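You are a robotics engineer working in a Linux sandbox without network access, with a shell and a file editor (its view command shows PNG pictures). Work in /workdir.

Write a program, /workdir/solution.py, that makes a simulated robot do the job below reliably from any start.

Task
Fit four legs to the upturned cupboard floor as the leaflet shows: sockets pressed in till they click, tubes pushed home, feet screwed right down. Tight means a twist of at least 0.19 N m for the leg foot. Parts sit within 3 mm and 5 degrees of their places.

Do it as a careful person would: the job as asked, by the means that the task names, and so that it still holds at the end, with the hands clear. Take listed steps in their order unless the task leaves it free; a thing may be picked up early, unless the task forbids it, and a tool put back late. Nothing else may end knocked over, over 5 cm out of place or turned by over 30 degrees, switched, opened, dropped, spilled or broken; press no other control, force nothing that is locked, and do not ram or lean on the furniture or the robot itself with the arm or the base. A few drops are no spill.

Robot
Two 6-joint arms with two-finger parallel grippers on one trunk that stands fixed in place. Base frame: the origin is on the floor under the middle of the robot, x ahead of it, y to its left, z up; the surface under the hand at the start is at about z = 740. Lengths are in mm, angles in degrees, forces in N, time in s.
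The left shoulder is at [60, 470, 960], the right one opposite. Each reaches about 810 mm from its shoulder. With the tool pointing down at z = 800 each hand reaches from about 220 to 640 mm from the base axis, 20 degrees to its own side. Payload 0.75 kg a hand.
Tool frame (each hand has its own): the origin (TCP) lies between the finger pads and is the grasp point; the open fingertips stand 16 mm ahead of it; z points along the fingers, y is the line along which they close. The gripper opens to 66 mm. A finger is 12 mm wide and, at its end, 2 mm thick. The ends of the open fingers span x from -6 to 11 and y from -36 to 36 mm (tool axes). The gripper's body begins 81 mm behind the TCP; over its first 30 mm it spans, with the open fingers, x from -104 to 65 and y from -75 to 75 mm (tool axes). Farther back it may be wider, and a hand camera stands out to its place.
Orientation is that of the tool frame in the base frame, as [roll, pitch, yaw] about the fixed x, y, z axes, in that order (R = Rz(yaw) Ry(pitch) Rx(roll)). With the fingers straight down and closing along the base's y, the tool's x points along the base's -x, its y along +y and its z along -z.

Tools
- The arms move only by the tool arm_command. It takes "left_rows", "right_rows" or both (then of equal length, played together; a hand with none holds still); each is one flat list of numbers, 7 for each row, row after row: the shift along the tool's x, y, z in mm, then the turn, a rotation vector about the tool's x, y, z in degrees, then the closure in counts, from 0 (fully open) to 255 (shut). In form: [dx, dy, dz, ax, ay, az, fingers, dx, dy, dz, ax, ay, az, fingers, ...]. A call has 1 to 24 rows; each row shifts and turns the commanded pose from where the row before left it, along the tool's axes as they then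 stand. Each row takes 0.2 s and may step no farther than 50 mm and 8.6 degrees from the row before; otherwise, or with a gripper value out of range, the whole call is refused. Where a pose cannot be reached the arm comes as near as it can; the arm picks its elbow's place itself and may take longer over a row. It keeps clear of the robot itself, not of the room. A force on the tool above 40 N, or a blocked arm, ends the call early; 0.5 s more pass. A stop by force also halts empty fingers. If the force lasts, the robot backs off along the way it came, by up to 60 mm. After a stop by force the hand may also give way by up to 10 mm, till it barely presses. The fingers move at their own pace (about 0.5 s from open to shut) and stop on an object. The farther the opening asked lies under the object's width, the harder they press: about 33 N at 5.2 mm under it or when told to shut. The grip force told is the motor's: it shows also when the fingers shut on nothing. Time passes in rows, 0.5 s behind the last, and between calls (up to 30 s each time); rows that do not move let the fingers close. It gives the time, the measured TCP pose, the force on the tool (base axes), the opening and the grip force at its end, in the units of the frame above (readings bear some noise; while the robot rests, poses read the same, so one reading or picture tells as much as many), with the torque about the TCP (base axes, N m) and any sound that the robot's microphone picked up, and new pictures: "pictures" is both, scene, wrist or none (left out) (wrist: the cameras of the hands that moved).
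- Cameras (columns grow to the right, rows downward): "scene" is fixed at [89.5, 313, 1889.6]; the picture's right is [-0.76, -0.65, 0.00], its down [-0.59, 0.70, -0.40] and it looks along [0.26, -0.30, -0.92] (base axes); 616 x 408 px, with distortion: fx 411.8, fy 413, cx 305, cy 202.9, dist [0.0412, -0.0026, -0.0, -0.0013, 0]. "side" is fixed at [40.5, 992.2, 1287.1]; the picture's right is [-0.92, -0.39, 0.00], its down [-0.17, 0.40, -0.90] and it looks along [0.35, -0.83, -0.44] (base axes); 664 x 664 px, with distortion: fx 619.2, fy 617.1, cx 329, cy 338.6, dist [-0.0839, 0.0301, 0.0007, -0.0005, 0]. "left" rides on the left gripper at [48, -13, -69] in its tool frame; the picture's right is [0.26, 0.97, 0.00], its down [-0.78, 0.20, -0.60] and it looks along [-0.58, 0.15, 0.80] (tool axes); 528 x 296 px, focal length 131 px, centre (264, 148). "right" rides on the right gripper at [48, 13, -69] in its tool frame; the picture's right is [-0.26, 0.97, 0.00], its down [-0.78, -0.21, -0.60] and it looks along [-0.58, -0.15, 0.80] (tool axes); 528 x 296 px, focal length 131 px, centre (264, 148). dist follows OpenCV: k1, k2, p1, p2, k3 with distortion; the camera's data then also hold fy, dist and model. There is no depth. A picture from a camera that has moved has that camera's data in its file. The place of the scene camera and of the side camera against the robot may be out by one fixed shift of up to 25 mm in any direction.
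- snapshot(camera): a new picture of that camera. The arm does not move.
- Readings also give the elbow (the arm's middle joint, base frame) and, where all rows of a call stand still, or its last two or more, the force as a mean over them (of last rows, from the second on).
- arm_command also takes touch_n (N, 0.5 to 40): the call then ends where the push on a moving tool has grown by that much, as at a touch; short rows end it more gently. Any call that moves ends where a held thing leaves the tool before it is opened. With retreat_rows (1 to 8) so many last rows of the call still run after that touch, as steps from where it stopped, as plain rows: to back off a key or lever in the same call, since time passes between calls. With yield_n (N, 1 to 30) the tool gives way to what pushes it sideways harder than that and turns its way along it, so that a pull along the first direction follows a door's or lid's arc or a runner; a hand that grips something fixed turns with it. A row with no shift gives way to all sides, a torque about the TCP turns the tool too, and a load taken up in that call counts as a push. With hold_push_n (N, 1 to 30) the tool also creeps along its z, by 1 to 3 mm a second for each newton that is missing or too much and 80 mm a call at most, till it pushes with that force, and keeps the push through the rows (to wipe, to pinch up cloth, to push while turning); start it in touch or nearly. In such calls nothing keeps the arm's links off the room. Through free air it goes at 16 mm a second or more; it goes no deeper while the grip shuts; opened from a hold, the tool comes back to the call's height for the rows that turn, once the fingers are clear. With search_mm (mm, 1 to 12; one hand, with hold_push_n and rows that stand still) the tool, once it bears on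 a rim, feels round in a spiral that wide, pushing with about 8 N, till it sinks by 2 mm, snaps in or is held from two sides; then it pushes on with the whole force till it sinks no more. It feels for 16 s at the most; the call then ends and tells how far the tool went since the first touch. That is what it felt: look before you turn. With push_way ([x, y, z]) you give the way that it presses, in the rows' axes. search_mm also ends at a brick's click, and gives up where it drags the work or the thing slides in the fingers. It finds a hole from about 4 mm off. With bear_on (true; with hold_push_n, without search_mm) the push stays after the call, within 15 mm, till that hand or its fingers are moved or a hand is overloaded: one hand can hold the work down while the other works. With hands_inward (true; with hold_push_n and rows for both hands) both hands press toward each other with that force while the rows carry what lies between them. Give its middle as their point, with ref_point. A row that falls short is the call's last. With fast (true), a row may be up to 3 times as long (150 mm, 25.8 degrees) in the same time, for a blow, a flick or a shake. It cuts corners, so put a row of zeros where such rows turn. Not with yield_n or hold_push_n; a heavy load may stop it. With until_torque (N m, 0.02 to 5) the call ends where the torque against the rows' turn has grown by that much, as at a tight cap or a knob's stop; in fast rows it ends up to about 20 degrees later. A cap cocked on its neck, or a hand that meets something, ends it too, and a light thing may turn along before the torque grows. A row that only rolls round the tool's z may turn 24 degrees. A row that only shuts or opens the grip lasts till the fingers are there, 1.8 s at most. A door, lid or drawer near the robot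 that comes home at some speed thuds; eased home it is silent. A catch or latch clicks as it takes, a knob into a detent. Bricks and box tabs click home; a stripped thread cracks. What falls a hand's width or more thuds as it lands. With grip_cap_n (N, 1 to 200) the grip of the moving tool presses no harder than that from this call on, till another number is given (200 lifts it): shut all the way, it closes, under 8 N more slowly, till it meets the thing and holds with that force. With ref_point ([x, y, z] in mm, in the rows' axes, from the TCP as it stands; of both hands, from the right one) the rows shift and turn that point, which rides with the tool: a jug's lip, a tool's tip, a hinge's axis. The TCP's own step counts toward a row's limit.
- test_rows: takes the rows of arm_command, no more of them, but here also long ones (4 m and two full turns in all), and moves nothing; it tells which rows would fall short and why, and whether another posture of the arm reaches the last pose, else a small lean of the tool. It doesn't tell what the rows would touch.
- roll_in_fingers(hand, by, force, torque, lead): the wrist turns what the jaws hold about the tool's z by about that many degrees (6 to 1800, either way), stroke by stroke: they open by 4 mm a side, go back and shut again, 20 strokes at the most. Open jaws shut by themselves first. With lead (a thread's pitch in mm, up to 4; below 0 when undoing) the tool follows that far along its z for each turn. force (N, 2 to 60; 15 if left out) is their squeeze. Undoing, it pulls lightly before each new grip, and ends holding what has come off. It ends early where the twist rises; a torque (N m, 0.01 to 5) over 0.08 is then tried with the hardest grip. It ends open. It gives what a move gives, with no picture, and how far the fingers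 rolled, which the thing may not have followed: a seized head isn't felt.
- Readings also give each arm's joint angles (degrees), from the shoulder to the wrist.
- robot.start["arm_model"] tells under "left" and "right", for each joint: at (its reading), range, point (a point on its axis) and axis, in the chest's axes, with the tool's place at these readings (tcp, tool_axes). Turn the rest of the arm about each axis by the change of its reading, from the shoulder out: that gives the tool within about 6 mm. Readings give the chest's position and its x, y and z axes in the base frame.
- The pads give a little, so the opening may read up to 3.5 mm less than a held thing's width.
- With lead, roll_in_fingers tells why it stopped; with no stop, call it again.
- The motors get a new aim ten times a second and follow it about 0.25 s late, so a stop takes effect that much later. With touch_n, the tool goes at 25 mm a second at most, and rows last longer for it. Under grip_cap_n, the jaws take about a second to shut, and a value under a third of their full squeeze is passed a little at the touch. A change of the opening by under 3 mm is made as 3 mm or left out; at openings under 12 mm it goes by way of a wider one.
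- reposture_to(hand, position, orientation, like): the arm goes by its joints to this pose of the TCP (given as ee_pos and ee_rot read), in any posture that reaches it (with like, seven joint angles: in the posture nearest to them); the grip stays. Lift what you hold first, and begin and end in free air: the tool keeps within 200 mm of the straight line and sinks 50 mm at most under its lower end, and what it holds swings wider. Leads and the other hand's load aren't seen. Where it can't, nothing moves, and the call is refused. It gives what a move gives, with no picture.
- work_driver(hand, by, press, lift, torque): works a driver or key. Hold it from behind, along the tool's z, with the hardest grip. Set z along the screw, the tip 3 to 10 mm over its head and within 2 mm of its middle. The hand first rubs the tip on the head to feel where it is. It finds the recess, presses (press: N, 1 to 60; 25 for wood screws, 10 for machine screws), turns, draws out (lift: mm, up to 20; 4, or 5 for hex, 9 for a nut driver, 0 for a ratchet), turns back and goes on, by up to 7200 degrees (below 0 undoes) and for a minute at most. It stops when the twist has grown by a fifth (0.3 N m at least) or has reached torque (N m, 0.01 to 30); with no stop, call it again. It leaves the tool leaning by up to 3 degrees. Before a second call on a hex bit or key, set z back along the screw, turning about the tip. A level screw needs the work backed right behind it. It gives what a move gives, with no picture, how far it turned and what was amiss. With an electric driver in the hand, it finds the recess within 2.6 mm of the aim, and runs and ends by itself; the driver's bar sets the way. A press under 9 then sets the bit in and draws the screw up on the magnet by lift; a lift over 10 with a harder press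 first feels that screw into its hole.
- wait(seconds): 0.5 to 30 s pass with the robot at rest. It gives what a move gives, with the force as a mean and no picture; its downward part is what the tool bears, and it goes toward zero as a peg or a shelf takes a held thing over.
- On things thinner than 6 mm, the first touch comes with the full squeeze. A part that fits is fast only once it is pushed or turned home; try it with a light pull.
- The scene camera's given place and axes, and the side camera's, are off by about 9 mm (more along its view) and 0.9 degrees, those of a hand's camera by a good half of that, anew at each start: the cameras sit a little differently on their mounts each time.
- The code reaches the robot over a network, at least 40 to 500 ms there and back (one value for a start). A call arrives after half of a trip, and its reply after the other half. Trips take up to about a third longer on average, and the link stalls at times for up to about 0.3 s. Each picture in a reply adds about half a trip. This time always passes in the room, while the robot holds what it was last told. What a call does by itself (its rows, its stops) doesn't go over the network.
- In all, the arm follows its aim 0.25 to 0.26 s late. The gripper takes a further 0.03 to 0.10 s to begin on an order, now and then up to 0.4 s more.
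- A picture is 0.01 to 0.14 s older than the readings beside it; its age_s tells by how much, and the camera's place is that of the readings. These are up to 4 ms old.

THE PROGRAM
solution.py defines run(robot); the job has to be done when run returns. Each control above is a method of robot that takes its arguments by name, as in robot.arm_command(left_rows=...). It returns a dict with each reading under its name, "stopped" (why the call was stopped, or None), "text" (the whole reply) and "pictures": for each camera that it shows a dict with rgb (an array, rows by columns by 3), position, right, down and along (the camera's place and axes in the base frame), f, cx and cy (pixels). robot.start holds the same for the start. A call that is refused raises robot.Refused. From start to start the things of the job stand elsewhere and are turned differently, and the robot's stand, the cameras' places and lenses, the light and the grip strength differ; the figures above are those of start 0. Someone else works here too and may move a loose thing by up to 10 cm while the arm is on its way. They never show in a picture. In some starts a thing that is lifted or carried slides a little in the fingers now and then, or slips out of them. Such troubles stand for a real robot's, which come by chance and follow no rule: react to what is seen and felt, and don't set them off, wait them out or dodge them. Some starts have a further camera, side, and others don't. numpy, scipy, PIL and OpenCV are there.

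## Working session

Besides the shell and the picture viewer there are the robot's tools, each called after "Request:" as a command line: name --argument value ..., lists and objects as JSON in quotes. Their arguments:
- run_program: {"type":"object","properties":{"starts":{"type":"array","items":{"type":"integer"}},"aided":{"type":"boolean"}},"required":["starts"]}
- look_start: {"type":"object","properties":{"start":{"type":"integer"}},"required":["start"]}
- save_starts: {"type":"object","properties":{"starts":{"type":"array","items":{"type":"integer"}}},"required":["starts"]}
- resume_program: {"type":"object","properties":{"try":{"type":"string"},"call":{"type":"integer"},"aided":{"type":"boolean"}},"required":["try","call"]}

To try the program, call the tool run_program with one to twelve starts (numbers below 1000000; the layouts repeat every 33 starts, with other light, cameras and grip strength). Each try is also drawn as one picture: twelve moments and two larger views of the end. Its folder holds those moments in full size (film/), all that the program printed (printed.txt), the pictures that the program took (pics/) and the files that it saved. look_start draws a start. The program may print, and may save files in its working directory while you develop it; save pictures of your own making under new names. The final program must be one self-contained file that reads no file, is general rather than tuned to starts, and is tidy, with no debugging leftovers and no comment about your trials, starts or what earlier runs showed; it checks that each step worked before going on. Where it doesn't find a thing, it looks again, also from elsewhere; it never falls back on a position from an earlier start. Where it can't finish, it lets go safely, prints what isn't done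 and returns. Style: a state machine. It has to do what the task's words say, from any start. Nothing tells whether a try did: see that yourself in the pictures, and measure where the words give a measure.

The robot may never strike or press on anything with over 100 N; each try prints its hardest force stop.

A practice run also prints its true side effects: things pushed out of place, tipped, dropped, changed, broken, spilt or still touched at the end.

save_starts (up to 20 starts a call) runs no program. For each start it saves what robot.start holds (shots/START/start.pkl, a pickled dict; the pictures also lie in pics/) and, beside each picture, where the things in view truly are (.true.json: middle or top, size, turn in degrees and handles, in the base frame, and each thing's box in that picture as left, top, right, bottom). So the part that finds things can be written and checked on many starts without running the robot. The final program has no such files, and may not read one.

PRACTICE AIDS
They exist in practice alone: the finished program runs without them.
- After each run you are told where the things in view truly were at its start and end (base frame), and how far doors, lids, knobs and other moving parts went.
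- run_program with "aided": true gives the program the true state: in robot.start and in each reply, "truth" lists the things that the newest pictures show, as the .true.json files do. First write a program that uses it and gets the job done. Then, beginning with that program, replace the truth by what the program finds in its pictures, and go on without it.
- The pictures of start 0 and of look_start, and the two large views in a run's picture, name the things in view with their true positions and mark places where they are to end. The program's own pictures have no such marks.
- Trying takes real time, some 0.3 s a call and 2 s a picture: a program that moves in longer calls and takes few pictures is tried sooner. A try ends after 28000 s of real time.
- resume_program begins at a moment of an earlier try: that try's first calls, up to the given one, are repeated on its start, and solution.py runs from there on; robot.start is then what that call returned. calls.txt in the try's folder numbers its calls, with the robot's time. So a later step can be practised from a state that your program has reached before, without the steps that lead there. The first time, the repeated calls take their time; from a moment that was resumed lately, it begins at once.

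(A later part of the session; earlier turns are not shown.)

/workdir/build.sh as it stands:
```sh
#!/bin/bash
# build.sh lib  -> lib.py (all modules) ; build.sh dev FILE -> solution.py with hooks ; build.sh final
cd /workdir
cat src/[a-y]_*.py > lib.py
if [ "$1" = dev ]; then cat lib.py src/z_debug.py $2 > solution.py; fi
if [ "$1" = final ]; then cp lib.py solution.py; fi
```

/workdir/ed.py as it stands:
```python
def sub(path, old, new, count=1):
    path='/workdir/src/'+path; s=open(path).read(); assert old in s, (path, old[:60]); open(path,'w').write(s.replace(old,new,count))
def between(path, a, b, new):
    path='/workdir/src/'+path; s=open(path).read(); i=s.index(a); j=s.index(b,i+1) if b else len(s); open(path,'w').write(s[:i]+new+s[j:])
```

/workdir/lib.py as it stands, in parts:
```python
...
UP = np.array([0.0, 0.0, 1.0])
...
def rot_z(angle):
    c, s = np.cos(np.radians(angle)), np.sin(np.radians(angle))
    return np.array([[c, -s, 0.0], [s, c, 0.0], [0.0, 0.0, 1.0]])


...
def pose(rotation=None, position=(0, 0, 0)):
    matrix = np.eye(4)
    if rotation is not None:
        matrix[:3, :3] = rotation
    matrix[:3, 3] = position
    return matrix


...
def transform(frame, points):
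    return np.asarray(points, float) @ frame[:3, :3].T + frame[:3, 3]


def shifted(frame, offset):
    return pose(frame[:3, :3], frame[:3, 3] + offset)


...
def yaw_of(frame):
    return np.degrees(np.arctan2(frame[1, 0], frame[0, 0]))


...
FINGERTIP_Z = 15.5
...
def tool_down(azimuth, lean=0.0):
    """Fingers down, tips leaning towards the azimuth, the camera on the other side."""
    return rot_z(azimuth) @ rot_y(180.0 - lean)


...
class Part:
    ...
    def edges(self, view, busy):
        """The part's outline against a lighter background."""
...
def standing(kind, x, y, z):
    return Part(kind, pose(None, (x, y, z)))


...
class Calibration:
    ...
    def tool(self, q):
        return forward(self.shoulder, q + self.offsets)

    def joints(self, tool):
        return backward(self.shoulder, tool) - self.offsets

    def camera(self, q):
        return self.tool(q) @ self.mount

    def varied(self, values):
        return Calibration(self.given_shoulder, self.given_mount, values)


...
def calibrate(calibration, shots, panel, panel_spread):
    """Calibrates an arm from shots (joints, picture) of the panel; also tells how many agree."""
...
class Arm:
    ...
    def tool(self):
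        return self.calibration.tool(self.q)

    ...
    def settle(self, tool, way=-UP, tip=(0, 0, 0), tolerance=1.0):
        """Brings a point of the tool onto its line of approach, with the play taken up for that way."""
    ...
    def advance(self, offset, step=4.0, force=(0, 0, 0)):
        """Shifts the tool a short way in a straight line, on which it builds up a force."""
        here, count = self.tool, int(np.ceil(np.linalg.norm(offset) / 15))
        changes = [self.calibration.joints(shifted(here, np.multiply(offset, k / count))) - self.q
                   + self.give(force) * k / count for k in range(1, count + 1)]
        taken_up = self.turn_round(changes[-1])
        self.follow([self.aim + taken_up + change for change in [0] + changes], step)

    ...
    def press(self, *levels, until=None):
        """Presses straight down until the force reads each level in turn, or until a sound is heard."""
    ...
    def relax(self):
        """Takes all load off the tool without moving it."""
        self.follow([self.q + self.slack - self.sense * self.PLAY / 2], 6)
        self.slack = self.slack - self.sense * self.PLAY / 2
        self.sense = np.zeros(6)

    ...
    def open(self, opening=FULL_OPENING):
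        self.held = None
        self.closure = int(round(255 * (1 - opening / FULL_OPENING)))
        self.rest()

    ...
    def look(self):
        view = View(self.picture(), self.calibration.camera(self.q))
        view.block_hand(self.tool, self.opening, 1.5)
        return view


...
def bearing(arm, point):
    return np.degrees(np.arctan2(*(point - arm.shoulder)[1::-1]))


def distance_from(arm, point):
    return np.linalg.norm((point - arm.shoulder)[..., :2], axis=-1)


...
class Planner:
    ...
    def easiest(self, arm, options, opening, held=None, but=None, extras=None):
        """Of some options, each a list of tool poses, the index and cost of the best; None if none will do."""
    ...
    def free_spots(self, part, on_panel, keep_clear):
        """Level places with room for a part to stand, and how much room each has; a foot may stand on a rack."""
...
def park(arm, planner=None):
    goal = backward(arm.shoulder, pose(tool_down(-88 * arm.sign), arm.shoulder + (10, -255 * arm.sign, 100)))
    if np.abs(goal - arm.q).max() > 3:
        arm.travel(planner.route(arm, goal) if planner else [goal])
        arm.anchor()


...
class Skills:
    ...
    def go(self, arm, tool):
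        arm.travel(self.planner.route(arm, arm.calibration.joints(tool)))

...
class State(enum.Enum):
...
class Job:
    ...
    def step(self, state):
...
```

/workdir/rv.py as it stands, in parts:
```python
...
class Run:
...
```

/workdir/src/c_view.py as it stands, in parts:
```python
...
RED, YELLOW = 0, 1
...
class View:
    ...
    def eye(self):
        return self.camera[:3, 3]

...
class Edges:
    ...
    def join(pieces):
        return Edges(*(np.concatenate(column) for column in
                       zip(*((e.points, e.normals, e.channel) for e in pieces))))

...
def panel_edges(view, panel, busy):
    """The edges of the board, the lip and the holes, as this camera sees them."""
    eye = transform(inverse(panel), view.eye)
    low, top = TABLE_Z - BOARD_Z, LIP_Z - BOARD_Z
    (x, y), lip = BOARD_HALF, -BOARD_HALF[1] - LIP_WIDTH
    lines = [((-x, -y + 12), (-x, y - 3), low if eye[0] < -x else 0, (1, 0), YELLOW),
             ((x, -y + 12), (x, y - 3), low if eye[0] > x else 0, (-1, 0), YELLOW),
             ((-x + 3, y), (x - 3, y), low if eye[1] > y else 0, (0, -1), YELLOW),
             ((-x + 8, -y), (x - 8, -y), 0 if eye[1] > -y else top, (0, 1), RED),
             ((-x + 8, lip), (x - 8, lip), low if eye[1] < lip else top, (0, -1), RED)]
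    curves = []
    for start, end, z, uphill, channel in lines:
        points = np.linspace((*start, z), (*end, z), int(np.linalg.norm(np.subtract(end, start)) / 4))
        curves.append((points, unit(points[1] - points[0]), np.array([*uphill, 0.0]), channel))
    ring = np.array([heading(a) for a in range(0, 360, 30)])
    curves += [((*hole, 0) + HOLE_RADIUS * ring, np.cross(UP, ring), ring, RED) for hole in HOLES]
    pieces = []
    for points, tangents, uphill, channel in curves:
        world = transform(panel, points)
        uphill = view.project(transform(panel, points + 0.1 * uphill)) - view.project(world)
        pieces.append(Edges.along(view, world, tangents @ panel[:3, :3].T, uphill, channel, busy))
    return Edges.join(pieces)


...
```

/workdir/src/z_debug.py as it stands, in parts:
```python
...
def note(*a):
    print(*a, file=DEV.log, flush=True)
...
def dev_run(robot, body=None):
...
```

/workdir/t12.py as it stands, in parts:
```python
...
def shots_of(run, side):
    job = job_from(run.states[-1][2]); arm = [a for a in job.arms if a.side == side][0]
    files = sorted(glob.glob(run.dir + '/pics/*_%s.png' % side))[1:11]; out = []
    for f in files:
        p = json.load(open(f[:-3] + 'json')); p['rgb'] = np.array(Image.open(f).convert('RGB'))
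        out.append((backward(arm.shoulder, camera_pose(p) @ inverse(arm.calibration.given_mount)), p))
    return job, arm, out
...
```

View /workdir/v/c.png

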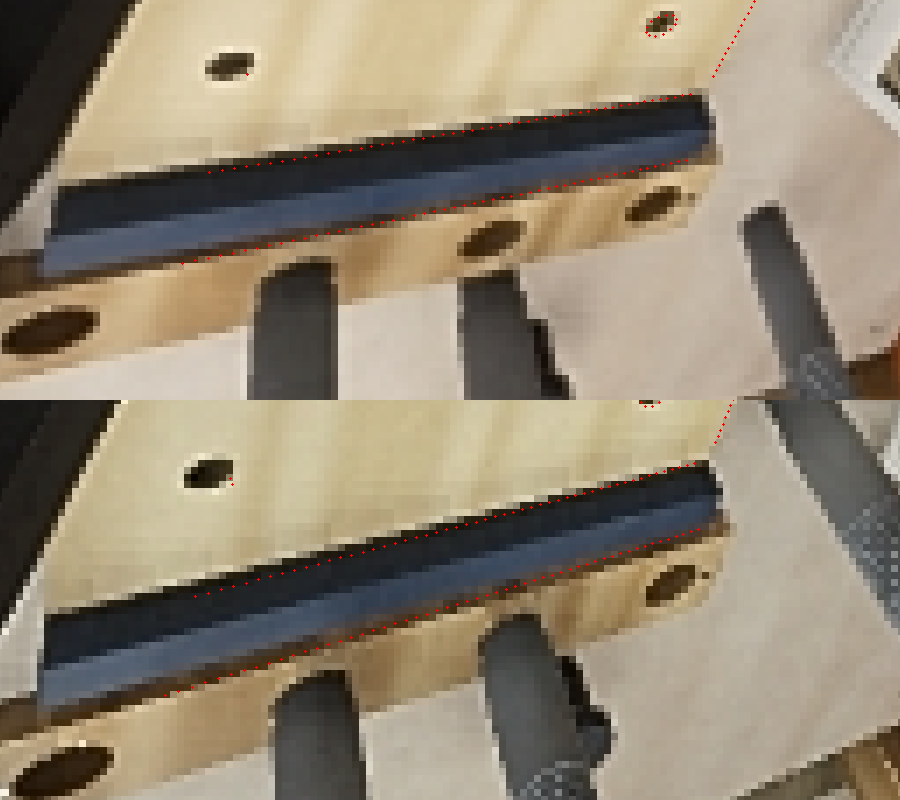

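```bash
cd /workdir && python3 - <<'E'
from ed import *
sub('c_view.py', """             ((-x + 8, -y), (x - 8, -y), 0 if eye[1] > -y else top, (0, 1), RED),
             ((-x + 8, lip), (x - 8, lip), low if eye[1] < lip else top, (0, -1), RED)]
""", """             ((-x + 8, -y), (x - 8, -y), 0 if eye[1] > -y else top, (0, 1), RED)]
    if eye[1] - lip < 0.7 * eye[2]:
        lines.append(((-x + 8, lip), (x - 8, lip), low if eye[1] < lip else top, (0, -1), RED))
""")
E
./build.sh lib; cat > t14.py <<'E'
from t12 import *
import sys
_fs = lib.find_steps; B = float(sys.argv[1])
def fs(view, edges, reach):
    s, ok = _fs(view, edges, reach); return s + edges.normals * (B * (edges.channel == YELLOW))[:, None], ok
lib.find_steps = fs
OLD = {0: (-3.7, -1.9), 8: (-3.6, -1.1), 9: (-2.4, -1.3), 13: (-3.8, -1.7), 18: (-5.1, np.nan), 19: (-2.0, -1.4)}
for st in (0, 8, 9, 13, 18, 19):
    run = Run('029_start%d' % st); spread = (25, 25, 2); panel = None; o = []
    for k, side in enumerate(('left', 'right')):
        job, arm, shots = shots_of(run, side); panel = job.home if panel is None else panel
        c, panel, n = calibrate(arm.calibration.varied(None), shots, panel, spread); spread = (2, 2, 0.3)
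        q = arm.calibration.joints(pose(tool_down(0), (450, 300 * arm.sign, 800)))
        o.append('%s sz %.1f mz %.1f dtool %.1f part-bias %.1f panel %s %.2f n%d' % (side[0], c.values[8], c.values[14], (c.tool(q) - arm.calibration.tool(q))[2, 3], OLD[st][k] + (c.camera(q) - arm.calibration.camera(q))[2, 3], panel[:2, 3].round(1), yaw_of(panel), n))
    print(st, ' | '.join(o))
E
export OMP_NUM_THREADS=1; (python3 t14.py 0 > /tmp/a.txt & python3 t14.py 0.35 > /tmp/b.txt; wait); cat /tmp/a.txt /tmp/b.txt
```

```text
0 l sz -2.8 mz -0.8 dtool 0.0 part-bias -3.5 panel [464.   73.6] 0.43 n10 | r sz 1.6 mz -4.3 dtool -0.2 part-bias -2.3 panel [460.2  72.7] -0.08 n10
8 l sz -4.3 mz -9.0 dtool -1.0 part-bias -3.7 panel [453.3 -31.3] 0.14 n10 | r sz 1.9 mz 4.2 dtool -0.6 part-bias -1.3 panel [454.1 -30.4] 0.14 n8
9 l sz -4.5 mz -6.7 dtool -0.9 part-bias -2.5 panel [501.7  12.8] -0.65 n10 | r sz 2.1 mz 8.1 dtool -0.1 part-bias -1.5 panel [501.7  12.3] -0.49 n10
13 l sz -3.8 mz -3.8 dtool 0.2 part-bias -3.8 panel [464.3  73.5] 0.75 n10 | r sz 2.2 mz -11.0 dtool 0.2 part-bias -1.9 panel [460.7  73.2] -0.06 n10
18 l sz -4.5 mz -0.1 dtool -0.2 part-bias -5.3 panel [424.2  27.4] 1.54 n10 | r sz 3.0 mz 1.3 dtool -0.1 part-bias nan panel [419.3  26.8] 0.65 n10
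19 l sz -4.8 mz 2.0 dtool -0.2 part-bias -2.0 panel [459.  118.1] -0.07 n10 | r sz 1.9 mz -2.5 dtool -0.3 part-bias -1.3 panel [458.1 119.1] -0.13 n10
0 l sz -2.6 mz -0.7 dtool 0.8 part-bias -2.9 panel [464.8  74. ] 0.32 n10 | r sz 1.5 mz -3.8 dtool 0.4 part-bias -2.2 panel [461.3  72.7] -0.02 n10
8 l sz -4.3 mz -8.5 dtool 0.1 part-bias -3.1 panel [453.2 -30.6] 0.07 n10 | r sz 1.9 mz 5.4 dtool 0.9 part-bias -1.2 panel [454.4 -30.2] 0.22 n9
9 l sz -4.8 mz -6.5 dtool -0.2 part-bias -2.1 panel [502.4  12.9] -0.75 n10 | r sz 1.8 mz 8.4 dtool 0.4 part-bias -1.5 panel [502.8  12.2] -0.46 n10
13 l sz -4.3 mz -3.8 dtool 0.8 part-bias -3.3 panel [464.9  74.3] 0.65 n10 | r sz 1.8 mz -10.5 dtool 0.8 part-bias -2.1 panel [461.7  73.6] -0.00 n10
18 l sz -5.2 mz -0.9 dtool -0.1 part-bias -4.5 panel [424.6  28.1] 1.43 n10 | r sz 2.4 mz 1.8 dtool 0.5 part-bias nan panel [420.1  27.1] 0.67 n10
19 l sz -4.7 mz 2.4 dtool 0.5 part-bias -1.8 panel [460.5 117.9] -0.21 n10 | r sz 1.9 mz -1.8 dtool 0.5 part-bias -1.3 panel [459.9 118.7] -0.12 n10
```

```bash
cd /workdir && cat > d4.py <<'E'
def touch(sk, arm, p, roll=0):
    tool = pose(tool_down(bearing(arm, p)) @ rot_z(roll), p + UP * FINGERTIP_Z)
    if not sk.planner.easiest(arm, [[shifted(tool, UP * 12)]], 3): return
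    sk.go(arm, shifted(tool, UP * 30)); arm.settle(shifted(tool, UP * 25), tolerance=3); arm.look()
    arm.advance(UP * (tool[2, 3] - 7 - arm.tool[2, 3]), 3); arm.press(6); z1 = arm.tool[2, 3]; f1 = arm.force[2]; arm.press(12); z2 = arm.tool[2, 3]; arm.look()
    note('#### %s floor %d r %.0f roll %d err %.1f (%.0f N) %.1f (%.0f N)' % (arm.side, p[2], distance_from(arm, p), roll, z1 - tool[2, 3], f1, z2 - tool[2, 3], arm.force[2]))
    arm.relax(); arm.advance(UP * 35, 10)
def body(job, state):
    job.step(State.PREPARE); w = job.world; sk = job.skills
    for arm in job.arms:
        arm.open(3.0)
        for x, y, roll in ((-100, 180, 0), (-50, 110, 0), (-50, 110, 120), (-50, 110, -120), (-90, 20, 0), (30, 150, 0)):
            touch(sk, arm, transform(w.panel, (x, y * arm.sign - 10 * (arm.sign < 0) * -1, 0)), roll)
        spots, rooms = job.planner.free_spots(standing('tube', 0, 0, 0), False, ())
        for r in (290, 420, 550):
            k = np.argmin(np.abs(distance_from(arm, spots) - r) + 2 * np.maximum(0, 85 - rooms)); touch(sk, arm, spots[k])
        park(arm, job.planner)
def run(robot): dev_run(robot, body)
E
./build.sh dev d4.py
```

```text
(no output)
```

Request:
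run_program --starts '[18,8,9,13]' --aided true

```text
start 18: the program ran to its end; ended at 382 s after 179 calls; force stops 1, the hardest at 42 N; side effects: none; picture: runs/031_start18/film.png
truly, at the start (base frame, mm): leg tube middle [287.0, -280.0, 800.0], turned -90.0 degrees; leg tube middle [375.0, -280.0, 800.0], turned -90.0 degrees; leg tube middle [463.0, -280.0, 800.0], turned -90.0 degrees; leg tube middle [622.0, -234.0, 800.0], turned 29.0 degrees; leg socket middle [287.0, 295.0, 763.0], turned -90.0 degrees; leg foot middle [303.0, 451.0, 760.0], turned 19.0 degrees; leg socket middle [375.0, 295.0, 763.0], turned -90.0 degrees; leg foot middle [549.0, 420.0, 760.0], turned -90.0 degrees; leg socket middle [460.0, 435.0, 760.0], turned 79.0 degrees; leg foot middle [633.0, -330.0, 760.0], turned -92.0 degrees; leg socket middle [594.0, 342.0, 761.0], turned -38.0 degrees; leg foot middle [336.0, -364.0, 760.0], turned -118.0 degrees; cupboard floor panel middle [410.0, 9.0, 758.0], turned -90.0 degrees; leaflet middle [729.0, 39.0, 873.0], turned -99.0 degrees
truly, at the end (base frame, mm): leg tube middle [287.0, -280.0, 800.0], turned -90.0 degrees; leg tube middle [375.0, -280.0, 800.0], turned -90.0 degrees; leg tube middle [463.0, -280.0, 800.0], turned -90.0 degrees; leg tube middle [622.0, -234.0, 800.0], turned 29.0 degrees; leg socket middle [287.0, 295.0, 763.0], turned -90.0 degrees; leg foot middle [303.0, 451.0, 760.0], turned 19.0 degrees; leg socket middle [375.0, 295.0, 763.0], turned -90.0 degrees; leg foot middle [549.0, 420.0, 760.0], turned -90.0 degrees; leg socket middle [460.0, 435.0, 760.0], turned 79.0 degrees; leg foot middle [633.0, -330.0, 760.0], turned -92.0 degrees; leg socket middle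 [594.0, 342.0, 761.0], turned -38.0 degrees; leg foot middle [336.0, -364.0, 760.0], turned -118.0 degrees
nge for change in [0] + changes], step)
    ~~~~~~~~~~~^^^^^^^^^^^^^^^^^^^^^^^^^^^^^^^^^^^^^^^^^^^^^^^^^^^^^^^^^^^^^^^^^^
  File "solution.py", line 1102, in follow
    return self.send(rows, **options)
           ~~~~~~~~~^^^^^^^^^^^^^^^^^
  File "solution.py", line 1076, in send
    raise Stopped(reply["stopped"])
<run_path>.Stopped: stopped in row 14 (right hand): the force on the tool passed its limit at 42 N (the readings are from after the stop); the commanded pose is now the measured one

start 8: the program ran to its end; ended at 395 s after 195 calls; force stops 0; side effects: none; picture: runs/031_start8/film.png
truly, at the start (base frame, mm): leg tube middle [287.0, -193.0, 800.0], turned 151.0 degrees; leg tube middle [348.0, -277.0, 800.0], turned 66.0 degrees; leg tube middle [520.0, -389.0, 800.0], turned -134.0 degrees; leg tube middle [627.0, -430.0, 800.0], turned 98.0 degrees; leg socket middle [329.0, 294.0, 761.0], turned 34.0 degrees; leg foot middle [344.0, 412.0, 760.0], turned -101.0 degrees; leg socket middle [425.0, 245.0, 763.0], turned -90.0 degrees; leg foot middle [636.0, 139.0, 760.0], turned -94.0 degrees; leg socket middle [513.0, 245.0, 763.0], turned -90.0 degrees; leg foot middle [361.0, -439.0, 760.0], turned 89.0 degrees; leg socket middle [722.0, 293.0, 760.0], turned -113.0 degrees; leg foot middle [693.0, -320.0, 760.0], turned 101.0 degrees; cupboard floor panel middle [460.0, -41.0, 758.0], turned -90.0 degrees
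truly, at the end (base frame, mm): leg tube middle [287.0, -193.0, 800.0], turned 151.0 degrees; leg tube middle [348.0, -277.0, 800.0], turned 66.0 degrees; leg tube middle [520.0, -389.0, 800.0], turned -134.0 degrees; leg tube middle [627.0, -430.0, 800.0], turned 98.0 degrees; leg socket middle [329.0, 294.0, 761.0], turned 34.0 degrees; leg foot middle [344.0, 412.0, 760.0], turned -101.0 degrees; leg socket middle [425.0, 245.0, 763.0], turned -90.0 degrees; leg foot middle [636.0, 139.0, 760.0], turned -94.0 degrees; leg socket middle [513.0, 245.0, 763.0], turned -90.0 degrees; leg foot middle [361.0, -439.0, 760.0], turned 89.0 degrees; leg socket middle [722.0, 293.0, 760.0], turned -113.0 degrees; leg foot middle [693.0, -320.0, 760.0], turned 101.0 degrees
end t395 calls 195 legs [0, 0, 0, 0]

start 9: the program ran to its end; ended at 479 s after 210 calls; force stops 0; side effects: none; picture: runs/031_start9/film.png
truly, at the start (base frame, mm): leg tube middle [343.0, -243.0, 800.0], turned 2.0 degrees; leg tube middle [475.0, -280.0, 800.0], turned -90.0 degrees; leg tube middle [574.0, -326.0, 800.0], turned 120.0 degrees; leg tube middle [758.0, -352.0, 800.0], turned 82.0 degrees; leg socket middle [388.0, 356.0, 760.0], turned -126.0 degrees; leg foot middle [391.0, 468.0, 760.0], turned -100.0 degrees; leg socket middle [511.0, 345.0, 761.0], turned -99.0 degrees; leg foot middle [549.0, 479.0, 760.0], turned 153.0 degrees; leg socket middle [607.0, 349.0, 760.0], turned 132.0 degrees; leg foot middle [398.0, -454.0, 760.0], turned 80.0 degrees; leg socket middle [721.0, 309.0, 760.0], turned 45.0 degrees; leg foot middle [618.0, -427.0, 760.0], turned 31.0 degrees; cupboard floor panel middle [510.0, 9.0, 758.0], turned -90.0 degrees
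truly, at the end (base frame, mm): leg tube middle [343.0, -243.0, 800.0], turned 2.0 degrees; leg tube middle [475.0, -280.0, 800.0], turned -90.0 degrees; leg tube middle [574.0, -326.0, 800.0], turned 120.0 degrees; leg tube middle [758.0, -352.0, 800.0], turned 82.0 degrees; leg socket middle [388.0, 356.0, 760.0], turned -126.0 degrees; leg foot middle [391.0, 468.0, 760.0], turned -100.0 degrees; leg socket middle [511.0, 345.0, 761.0], turned -99.0 degrees; leg foot middle [549.0, 479.0, 760.0], turned 153.0 degrees; leg socket middle [607.0, 349.0, 760.0], turned 132.0 degrees; leg foot middle [398.0, -454.0, 760.0], turned 80.0 degrees; leg socket middle [721.0, 309.0, 760.0], turned 45.0 degrees; leg foot middle [618.0, -427.0, 760.0], turned 31.0 degrees
end t478 calls 210 legs [0, 0, 0, 0]

start 13: the program ran to its end; ended at 405 s after 170 calls; force stops 1, the hardest at 41 N; side effects: none; picture: runs/031_start13/film.png
truly, at the start (base frame, mm): leg tube middle [283.0, -228.0, 800.0], turned 2.0 degrees; leg tube middle [425.0, -230.0, 800.0], turned -90.0 degrees; leg tube middle [513.0, -230.0, 800.0], turned -90.0 degrees; leg tube middle [638.0, -108.0, 800.0], turned -168.0 degrees; leg socket middle [317.0, 458.0, 760.0], turned 92.0 degrees; leg foot middle [455.0, 571.0, 760.0], turned 130.0 degrees; leg socket middle [425.0, 345.0, 763.0], turned -90.0 degrees; leg foot middle [765.0, 308.0, 760.0], turned 155.0 degrees; leg socket middle [513.0, 345.0, 763.0], turned -90.0 degrees; leg foot middle [443.0, -405.0, 760.0], turned 106.0 degrees; leg socket middle [540.0, 467.0, 760.0], turned -135.0 degrees; leg foot middle [553.0, -317.0, 760.0], turned 66.0 degrees; cupboard floor panel middle [460.0, 59.0, 758.0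], turned -90.0 degrees
truly, at the end (base frame, mm): leg tube middle [283.0, -228.0, 800.0], turned 2.0 degrees; leg tube middle [425.0, -230.0, 800.0], turned -90.0 degrees; leg tube middle [508.0, -313.0, 764.0], turned 37.0 degrees; leg tube middle [638.0, -108.0, 800.0], turned -168.0 degrees; leg socket middle [317.0, 458.0, 760.0], turned 92.0 degrees; leg foot middle [455.0, 571.0, 760.0], turned 130.0 degrees; leg socket middle [425.0, 345.0, 763.0], turned -90.0 degrees; leg foot middle [765.0, 308.0, 760.0], turned 155.0 degrees; leg socket middle [513.0, 345.0, 763.0], turned -90.0 degrees; leg foot middle [443.0, -405.0, 760.0], turned 106.0 degrees; leg socket middle [540.0, 467.0, 760.0], turned -135.0 degrees; leg foot middle [556.0, -318.0, 760.0], turned 69.0 degrees
nge for change in [0] + changes], step)
    ~~~~~~~~~~~^^^^^^^^^^^^^^^^^^^^^^^^^^^^^^^^^^^^^^^^^^^^^^^^^^^^^^^^^^^^^^^^^^
  File "solution.py", line 1102, in follow
    return self.send(rows, **options)
           ~~~~~~~~~^^^^^^^^^^^^^^^^^
  File "solution.py", line 1076, in send
    raise Stopped(reply["stopped"])
<run_path>.Stopped: stopped in row 14 (right hand): the force on the tool passed its limit at 41 N (the readings are from after the stop); the commanded pose is now the measured one
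```

```bash
cd /workdir; ls; wc -l src/*; grep '####' runs/031_start*/log.txt
```

```text
aj.py
an1.py
an2.py
an3.py
build.sh
cal0.pkl
cal24.pkl
calfits.pkl
d1.py
d2.py
d3.py
d4.py
ed.py
ex1.py
ex2.py
ex_core.py
geo.py
kin.py
lay.py
leaf.py
lib.py
maps.pkl
mont.py
pics
runs
rv.py
s2.py
s3.py
s4.py
s5.py
shots
show.py
sim.py
solution.py
src
start0
t1.py
t10.py
t11.py
t12.py
t13.py
t14.py
t2.py
t3.py
t4.py
t5.py
t6.py
t7.py
t8.py
t9.py
tr.py
v
ws24.pkl
   124 src/a_geometry.py
    59 src/b_kinematics.py
   293 src/c_view.py
   199 src/d_parts.py
    74 src/e_calibration.py
   264 src/f_survey.py
   230 src/g_arm.py
   363 src/h_planning.py
   363 src/i_skills.py
   211 src/j_job.py
    95 src/z_debug.py
  2275 total
runs/031_start13/log.txt:#### left floor 758 r 370 roll 0 err -2.1 (15 N) -2.1 (15 N)
runs/031_start13/log.txt:#### left floor 758 r 453 roll 0 err -1.9 (11 N) -1.9 (12 N)
runs/031_start13/log.txt:#### left floor 758 r 453 roll 120 err -2.0 (12 N) -2.0 (12 N)
runs/031_start13/log.txt:#### left floor 758 r 453 roll -120 err -1.9 (11 N) -1.9 (12 N)
runs/031_start13/log.txt:#### left floor 758 r 488 roll 0 err -1.8 (11 N) -1.8 (12 N)
runs/031_start13/log.txt:#### left floor 758 r 496 roll 0 err -1.8 (8 N) -1.9 (13 N)
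runs/031_start13/log.txt:#### left floor 740 r 313 roll 0 err -3.0 (17 N) -3.0 (19 N)
runs/031_start13/log.txt:#### left floor 740 r 416 roll 0 err -2.9 (12 N) -2.9 (13 N)
runs/031_start13/log.txt:#### left floor 740 r 551 roll 0 err -2.7 (9 N) -2.7 (11 N)
runs/031_start13/log.txt:#### right floor 758 r 480 roll 0 err 1.0 (15 N) 1.0 (14 N)
runs/031_start13/log.txt:#### right floor 758 r 565 roll 0 err 0.5 (11 N) 0.5 (12 N)
runs/031_start13/log.txt:#### right floor 758 r 565 roll 120 err 0.5 (11 N) 0.5 (11 N)
runs/031_start13/log.txt:#### right floor 758 r 565 roll -120 err 0.7 (12 N) 0.7 (11 N)
runs/031_start13/log.txt:#### right floor 758 r 590 roll 0 err 1.3 (10 N) 1.3 (9 N)
runs/031_start18/log.txt:#### left floor 758 r 369 roll 0 err -2.0 (17 N) -2.0 (17 N)
runs/031_start18/log.txt:#### left floor 758 r 454 roll 0 err -1.7 (14 N) -1.7 (14 N)
runs/031_start18/log.txt:#### left floor 758 r 454 roll 120 err -1.6 (12 N) -1.6 (12 N)
runs/031_start18/log.txt:#### left floor 758 r 454 roll -120 err -1.6 (14 N) -1.6 (14 N)
runs/031_start18/log.txt:#### left floor 758 r 502 roll 0 err -1.6 (13 N) -1.6 (13 N)
runs/031_start18/log.txt:#### left floor 758 r 486 roll 0 err -1.2 (14 N) -1.2 (13 N)
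runs/031_start18/log.txt:#### left floor 740 r 294 roll 0 err -3.6 (21 N) -3.6 (22 N)
runs/031_start18/log.txt:#### left floor 740 r 430 roll 0 err -2.6 (9 N) -2.6 (11 N)
runs/031_start18/log.txt:#### left floor 740 r 547 roll 0 err -2.0 (7 N) -2.1 (12 N)
runs/031_start18/log.txt:#### right floor 758 r 418 roll 0 err 0.5 (24 N) 0.5 (24 N)
runs/031_start18/log.txt:#### right floor 758 r 504 roll 0 err -0.3 (12 N) -0.3 (11 N)
runs/031_start18/log.txt:#### right floor 758 r 504 roll 120 err -0.5 (12 N) -0.5 (12 N)
runs/031_start18/log.txt:#### right floor 758 r 504 roll -120 err -0.5 (13 N) -0.5 (13 N)
runs/031_start18/log.txt:#### right floor 758 r 556 roll 0 err -1.3 (11 N) -1.3 (11 N)
runs/031_start18/log.txt:#### right floor 758 r 530 roll 0 err -0.2 (12 N) -0.2 (12 N)
runs/031_start8/log.txt:#### left floor 758 r 435 roll 0 err -2.6 (11 N) -2.6 (11 N)
runs/031_start8/log.txt:#### left floor 758 r 520 roll 0 err -2.5 (8 N) -2.6 (12 N)
runs/031_start8/log.txt:#### left floor 758 r 520 roll 120 err -2.5 (10 N) -2.5 (11 N)
runs/031_start8/log.txt:#### left floor 758 r 520 roll -120 err -2.6 (10 N) -2.6 (12 N)
runs/031_start8/log.txt:#### left floor 758 r 569 roll 0 err -2.6 (6 N) -2.7 (10 N)
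runs/031_start8/log.txt:#### left floor 758 r 550 roll 0 err -2.3 (9 N) -2.4 (12 N)
runs/031_start8/log.txt:#### left floor 740 r 300 roll 0 err -2.6 (25 N) -2.6 (25 N)
runs/031_start8/log.txt:#### left floor 740 r 420 roll 0 err -2.0 (13 N) -2.0 (13 N)
runs/031_start8/log.txt:#### left floor 740 r 551 roll 0 err -1.7 (12 N) -1.7 (11 N)
runs/031_start8/log.txt:#### right floor 758 r 484 roll 0 err 0.4 (13 N) 0.4 (13 N)
runs/031_start8/log.txt:#### right floor 758 r 484 roll 120 err 0.1 (16 N) 0.1 (15 N)
runs/031_start8/log.txt:#### right floor 758 r 484 roll -120 err 0.3 (16 N) 0.3 (16 N)
runs/031_start8/log.txt:#### right floor 758 r 526 roll 0 err -0.1 (14 N) -0.1 (15 N)
runs/031_start8/log.txt:#### right floor 758 r 520 roll 0 err 0.2 (14 N) 0.2 (13 N)
runs/031_start8/log.txt:#### right floor 740 r 308 roll 0 err 0.9 (32 N) 0.9 (33 N)
runs/031_start8/log.txt:#### right floor 740 r 421 roll 0 err 0.6 (21 N) 0.6 (20 N)
runs/031_start8/log.txt:#### right floor 740 r 551 roll 0 err 0.6 (13 N) 0.6 (14 N)
runs/031_start9/log.txt:#### left floor 758 r 442 roll 0 err -1.6 (12 N) -1.6 (12 N)
runs/031_start9/log.txt:#### left floor 758 r 525 roll 0 err -1.2 (11 N) -1.2 (11 N)
runs/031_start9/log.txt:#### left floor 758 r 525 roll 120 err -1.0 (10 N) -1.0 (11 N)
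runs/031_start9/log.txt:#### left floor 758 r 525 roll -120 err -0.9 (12 N) -0.9 (12 N)
runs/031_start9/log.txt:#### left floor 758 r 562 roll 0 err -0.5 (8 N) -0.6 (13 N)
runs/031_start9/log.txt:#### left floor 758 r 565 roll 0 err -0.9 (8 N) -0.9 (10 N)
runs/031_start9/log.txt:#### left floor 740 r 371 roll 0 err -1.6 (19 N) -1.6 (18 N)
runs/031_start9/log.txt:#### left floor 740 r 406 roll 0 err -1.6 (15 N) -1.6 (16 N)
runs/031_start9/log.txt:#### left floor 740 r 564 roll 0 err -0.2 (9 N) -0.3 (12 N)
runs/031_start9/log.txt:#### right floor 758 r 463 roll 0 err 0.1 (14 N) 0.1 (15 N)
runs/031_start9/log.txt:#### right floor 758 r 548 roll 0 err -0.0 (11 N) -0.0 (11 N)
runs/031_start9/log.txt:#### right floor 758 r 548 roll 120 err 0.2 (10 N) 0.1 (11 N)
runs/031_start9/log.txt:#### right floor 758 r 548 roll -120 err 0.0 (9 N) -0.2 (13 N)
runs/031_start9/log.txt:#### right floor 758 r 590 roll 0 err 0.6 (11 N) 0.6 (10 N)
runs/031_start9/log.txt:#### right floor 758 r 583 roll 0 err -0.5 (9 N) -0.7 (12 N)
runs/031_start9/log.txt:#### right floor 740 r 352 roll 0 err -1.5 (23 N) -1.5 (24 N)
runs/031_start9/log.txt:#### right floor 740 r 423 roll 0 err -1.4 (15 N) -1.4 (15 N)
runs/031_start9/log.txt:#### right floor 740 r 545 roll 0 err -2.0 (9 N) -2.3 (12 N)
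```

```bash
cd /workdir; cat src/g_arm.py; cat d4.py
```

```text
# ---------------------------------------------------------------------------------------------
# Moving an arm
# ---------------------------------------------------------------------------------------------

class Trouble(Exception):
    """A step did not go as planned."""


class Stopped(Trouble):
    """The robot ended a move early."""


class Arm:
    """Steers one arm in its joints, making up for their play, sag and softness.

    aim holds the joint angles of the commanded pose and q the measured ones. A joint follows its
    aim only once the friction is overcome; sense tells which way each one was last drawn.
    """

    PLAY = np.array([0.6, 1.1, 1.0, 0.25, 0.4, 0.6])
    SAG = np.array([0.0, -0.9, -0.3, 0.0, 0.0, 0.0])
    STIFFNESS = np.array([4.1, 4.1, 4.1, 1.5, 1.5, 1.0])

    def __init__(self, robot, side):
        self.robot, self.side = robot, side
        self.sign = 1 if side == "left" else -1
        self.shoulder = np.add(robot.start["chest position"], robot.start["arm_model"][side]["point"][1])
        self.held, self.closure, self.heard = None, 0, ""
        self.read(robot.start)
        mount = inverse(forward(self.shoulder, self.q)) @ camera_pose(robot.start["pictures"][side])
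        self.calibration = Calibration(self.shoulder, mount)
        self.aim, self.sense, self.slack = self.q.copy(), np.zeros(6), np.zeros(6)

    @property
    def tool(self):
        return self.calibration.tool(self.q)

    @property
    def load(self):
        """The held part in the base frame."""
        return self.held.moved(self.tool)

    @property
    def grips(self):
        return self.closure == 255 and self.opening > 20

    def read(self, reply):
        def value(name):
            return reply[f"{self.side}_{name}"]
        rotation = Rotation.from_euler("xyz", value("ee_rot"), degrees=True).as_matrix()
        self.q = backward(self.shoulder, pose(rotation, value("ee_pos")))
        self.force = np.array(reply.get(f"{self.side}_mean force", value("wrist_force")))
        self.opening, self.readings = value("finger_gap"), value("joint angles")
        self.heard += str(reply.get("heard", ""))

    def send(self, rows, **options):
        reply = self.robot.arm_command(**{f"{self.side}_rows": [float(x) for x in np.ravel(rows)]}, **options)
        self.read(reply)
        if "stopped in row" in (reply["stopped"] or ""):
            self.aim, self.sense, self.slack = self.q.copy(), np.zeros(6), self.SAG
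            raise Stopped(reply["stopped"])
        if self.held and not self.grips:
            raise Trouble(f"the {self.held.kind} slipped out of the {self.side} hand")
        return reply

    def rows_to(self, goal, step):
        """Rows that take the aim to the goal, evenly in the joints and at most step mm apart."""
        rolling = np.abs(goal - self.aim)[:5].max() < 1e-6
        for count in itertools.count(1):
            frames = [forward(self.shoulder, q) for q in np.linspace(self.aim, goal, count + 1)]
            moves = [inverse(a) @ b for a, b in zip(frames, frames[1:])]
            rows = np.array([[*move[:3, 3], *to_rotvec(move[:3, :3]), self.closure] for move in moves])
            if (np.linalg.norm(rows[:, :3], axis=1).max() <= step
                    and np.linalg.norm(rows[:, 3:6], axis=1).max() <= (23.0 if rolling else 8.4)):
                break
        if rolling:
            rows[:, :5] = 0.0
        self.aim = np.array(goal)
        return list(rows)

    def follow(self, aims, step, rest=1, **options):
        """Plays a series of aims and then some rows at rest."""
        rows = [row for aim in aims for row in self.rows_to(aim, step)] + [[0] * 6 + [self.closure]] * rest
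        while len(rows) > 24:
            self.send(rows[:22])
            rows = rows[22:]
        return self.send(rows, **options)

    def anchor(self):
        """Makes the robot's commanded pose equal to the aim; for use in free air."""
        frame = forward(self.shoulder, self.aim)
        angles = Rotation.from_matrix(frame[:3, :3]).as_euler("xyz", degrees=True)
        self.read(self.robot.reposture_to(hand=self.side, position=frame[:3, 3].tolist(),
                                          orientation=angles.tolist(), like=list(self.readings)))

    def travel(self, route):
        """Goes through free air by way of some postures."""
        self.follow([q + self.SAG for q in route], 32 if self.held else 45)
        self.sense, self.slack = np.zeros(6), self.SAG

    def sense_for(self, q, way):
        change = self.calibration.joints(shifted(self.calibration.tool(q), 10 * unit(way))) - q
        return np.where(change < -0.03, -1.0, 1.0)

    def turn_round(self, changes):
        """How far the aims have to move before the joints follow these changes."""
        sense = np.where(np.abs(changes) > 0.1, np.sign(changes), self.sense)
        taken_up = (sense - self.sense) * self.PLAY / 2
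        self.sense, self.slack = sense, self.slack + taken_up
        return taken_up

    def hook(self, target, sense):
        """Moves the joints to a target so that each arrives in the given sense."""
        error = target - self.q
        ahead = error * sense
        hooked = (self.sense != sense) | (ahead < -0.06)
        unknown = self.PLAY * (self.sense != sense) * np.where(self.sense == 0, 0.3, 0.8)
        goal = self.aim + np.where(hooked | (ahead > 0), error, 0) + sense * unknown
        start = np.where(hooked & (ahead < 1.6 * self.PLAY), goal - sense * 1.6 * self.PLAY, self.aim)
        shares = ([0, 0] if np.any(start != self.aim) else []) + [0.45, 0.75, 0.92, 1]
        self.follow([start + (goal - start) * share for share in shares], 12)
        self.sense = sense

    def trim(self, tip, offset):
        """Shifts a point of the tool a little by the wrist joints alone, which have the least play."""
        here = transform(self.tool, tip)
        slopes = [transform(self.calibration.tool(self.q + step), tip) - here for step in np.eye(6)[3:5]]
        changes = np.r_[0, 0, 0, np.linalg.lstsq(np.transpose(slopes), offset, rcond=None)[0], 0]
        self.follow([self.aim + changes + self.turn_round(changes) / 2], 12, rest=2)

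    def settle(self, tool, way=-UP, tip=(0, 0, 0), tolerance=1.0):
        """Brings a point of the tool onto its line of approach, with the play taken up for that way."""
        target = self.calibration.joints(tool)
        sense = self.sense_for(target, way)
        for _ in range(5):
            miss = transform(self.tool, tip) - transform(tool, tip)
            along = miss @ unit(way)
            aside = miss - along * unit(way)
            if (not np.array_equal(sense[:3], self.sense[:3]) or np.linalg.norm(aside) > 3.2 or abs(along) > 4.0
                    or angle_between(self.tool[:3, 2], tool[:3, 2]) > 1.5):
                self.hook(target, sense)
            elif np.linalg.norm(aside) > tolerance:
                self.trim(tip, -aside)
            else:
                break
        self.slack = self.aim - self.q

    def advance(self, offset, step=4.0, force=(0, 0, 0)):
        """Shifts the tool a short way in a straight line, on which it builds up a force."""
        here, count = self.tool, int(np.ceil(np.linalg.norm(offset) / 15))
        changes = [self.calibration.joints(shifted(here, np.multiply(offset, k / count))) - self.q
                   + self.give(force) * k / count for k in range(1, count + 1)]
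        taken_up = self.turn_round(changes[-1])
        self.follow([self.aim + taken_up + change for change in [0] + changes], step)

    def advance_to(self, point, way, step, tolerance=2.5):
        """Advances along a way until the tool is level with a point; gives by how much it misses the point."""
        for _ in range(3):
            rest = (point - self.tool[:3, 3]) @ way
            if rest > tolerance:
                self.advance(way * rest, step)
        return np.linalg.norm(point - self.tool[:3, 3])

    def stir(self, angle):
        """Swings the wrist in a spiral, out to an angle and back."""
        turns = np.linspace(0, 1, 23)[1:]
        radii = angle * np.interp(turns, (0, 0.1, 0.55, 0.85, 1), (0, 0.5, 1, 1, 0))
        swings = [(0, 0, 0, *heading(1100 * turn)[:2] * radius, 0) for turn, radius in zip(turns, radii)]
        self.follow(self.aim + np.array(swings), 12, rest=2)

    def give(self, force, q=None):
        """How far the aim has to lead the joints for the tool to exert a force."""
        return joint_torques(self.shoulder, self.q if q is None else q, force) / self.STIFFNESS

    def press(self, *levels, until=None):
        """Presses straight down until the force reads each level in turn, or until a sound is heard."""
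        start, lead = self.tool, self.give(-UP)
        for newtons in np.repeat(levels, 3):
            missing = min(newtons - self.force[2], 38.0 - np.linalg.norm(self.force))
            if missing > 2.0 and not (until and until in self.heard):
                exerted = lead @ (self.aim - self.q - self.slack) / (lead @ lead)
                sunk = self.calibration.joints(shifted(start, UP * (self.tool[2, 3] - start[2, 3])))
                goal = sunk + self.slack + lead * (exerted + 0.9 * missing)
                self.follow(np.linspace(self.aim, goal, 4)[1:], 6, rest=2)

    def shove(self, newtons):
        """Adds a short push to a press; the robot's force limit ends it."""
        with contextlib.suppress(Stopped):
            self.follow([self.aim + self.give(-UP * newtons)], 50)

    def drag(self, goal, force):
        """Draws the tool to a place in stages, each of which makes up for the last, while it exerts a force."""
        start = self.tool[:3, 3]
        length = np.linalg.norm(goal - start)
        for done in [*np.arange(18, length - 10, 30), length, length]:
            offset = start + unit(goal - start) * done - self.tool[:3, 3]
            if np.linalg.norm(offset) > 2.0:
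                self.advance(offset, 5, force)
                force = 0 * force

    def relax(self):
        """Takes all load off the tool without moving it."""
        self.follow([self.q + self.slack - self.sense * self.PLAY / 2], 6)
        self.slack = self.slack - self.sense * self.PLAY / 2
        self.sense = np.zeros(6)

    def roll(self, angle):
        self.follow([self.aim + (0, 0, 0, 0, 0, angle)], 1, rest=2)

    def rest(self):
        self.follow([], 0, rest=2)

    def open(self, opening=FULL_OPENING):
        self.held = None
        self.closure = int(round(255 * (1 - opening / FULL_OPENING)))
        self.rest()

    def shut(self):
        self.closure = 255
        self.rest()

    def picture(self):
        return self.follow([], 0, pictures="wrist")["pictures"][self.side]

    def look(self):
        view = View(self.picture(), self.calibration.camera(self.q))
        view.block_hand(self.tool, self.opening, 1.5)
        return view
def touch(sk, arm, p, roll=0):
    tool = pose(tool_down(bearing(arm, p)) @ rot_z(roll), p + UP * FINGERTIP_Z)
    if not sk.planner.easiest(arm, [[shifted(tool, UP * 12)]], 3): return
    sk.go(arm, shifted(tool, UP * 30)); arm.settle(shifted(tool, UP * 25), tolerance=3); arm.look()
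    arm.advance(UP * (tool[2, 3] - 7 - arm.tool[2, 3]), 3); arm.press(6); z1 = arm.tool[2, 3]; f1 = arm.force[2]; arm.press(12); z2 = arm.tool[2, 3]; arm.look()
    note('#### %s floor %d r %.0f roll %d err %.1f (%.0f N) %.1f (%.0f N)' % (arm.side, p[2], distance_from(arm, p), roll, z1 - tool[2, 3], f1, z2 - tool[2, 3], arm.force[2]))
    arm.relax(); arm.advance(UP * 35, 10)
def body(job, state):
    job.step(State.PREPARE); w = job.world; sk = job.skills
    for arm in job.arms:
        arm.open(3.0)
        for x, y, roll in ((-100, 180, 0), (-50, 110, 0), (-50, 110, 120), (-50, 110, -120), (-90, 20, 0), (30, 150, 0)):
            touch(sk, arm, transform(w.panel, (x, y * arm.sign - 10 * (arm.sign < 0) * -1, 0)), roll)
        spots, rooms = job.planner.free_spots(standing('tube', 0, 0, 0), False, ())
        for r in (290, 420, 550):
            k = np.argmin(np.abs(distance_from(arm, spots) - r) + 2 * np.maximum(0, 85 - rooms)); touch(sk, arm, spots[k])
        park(arm, job.planner)
def run(robot): dev_run(robot, body)
```

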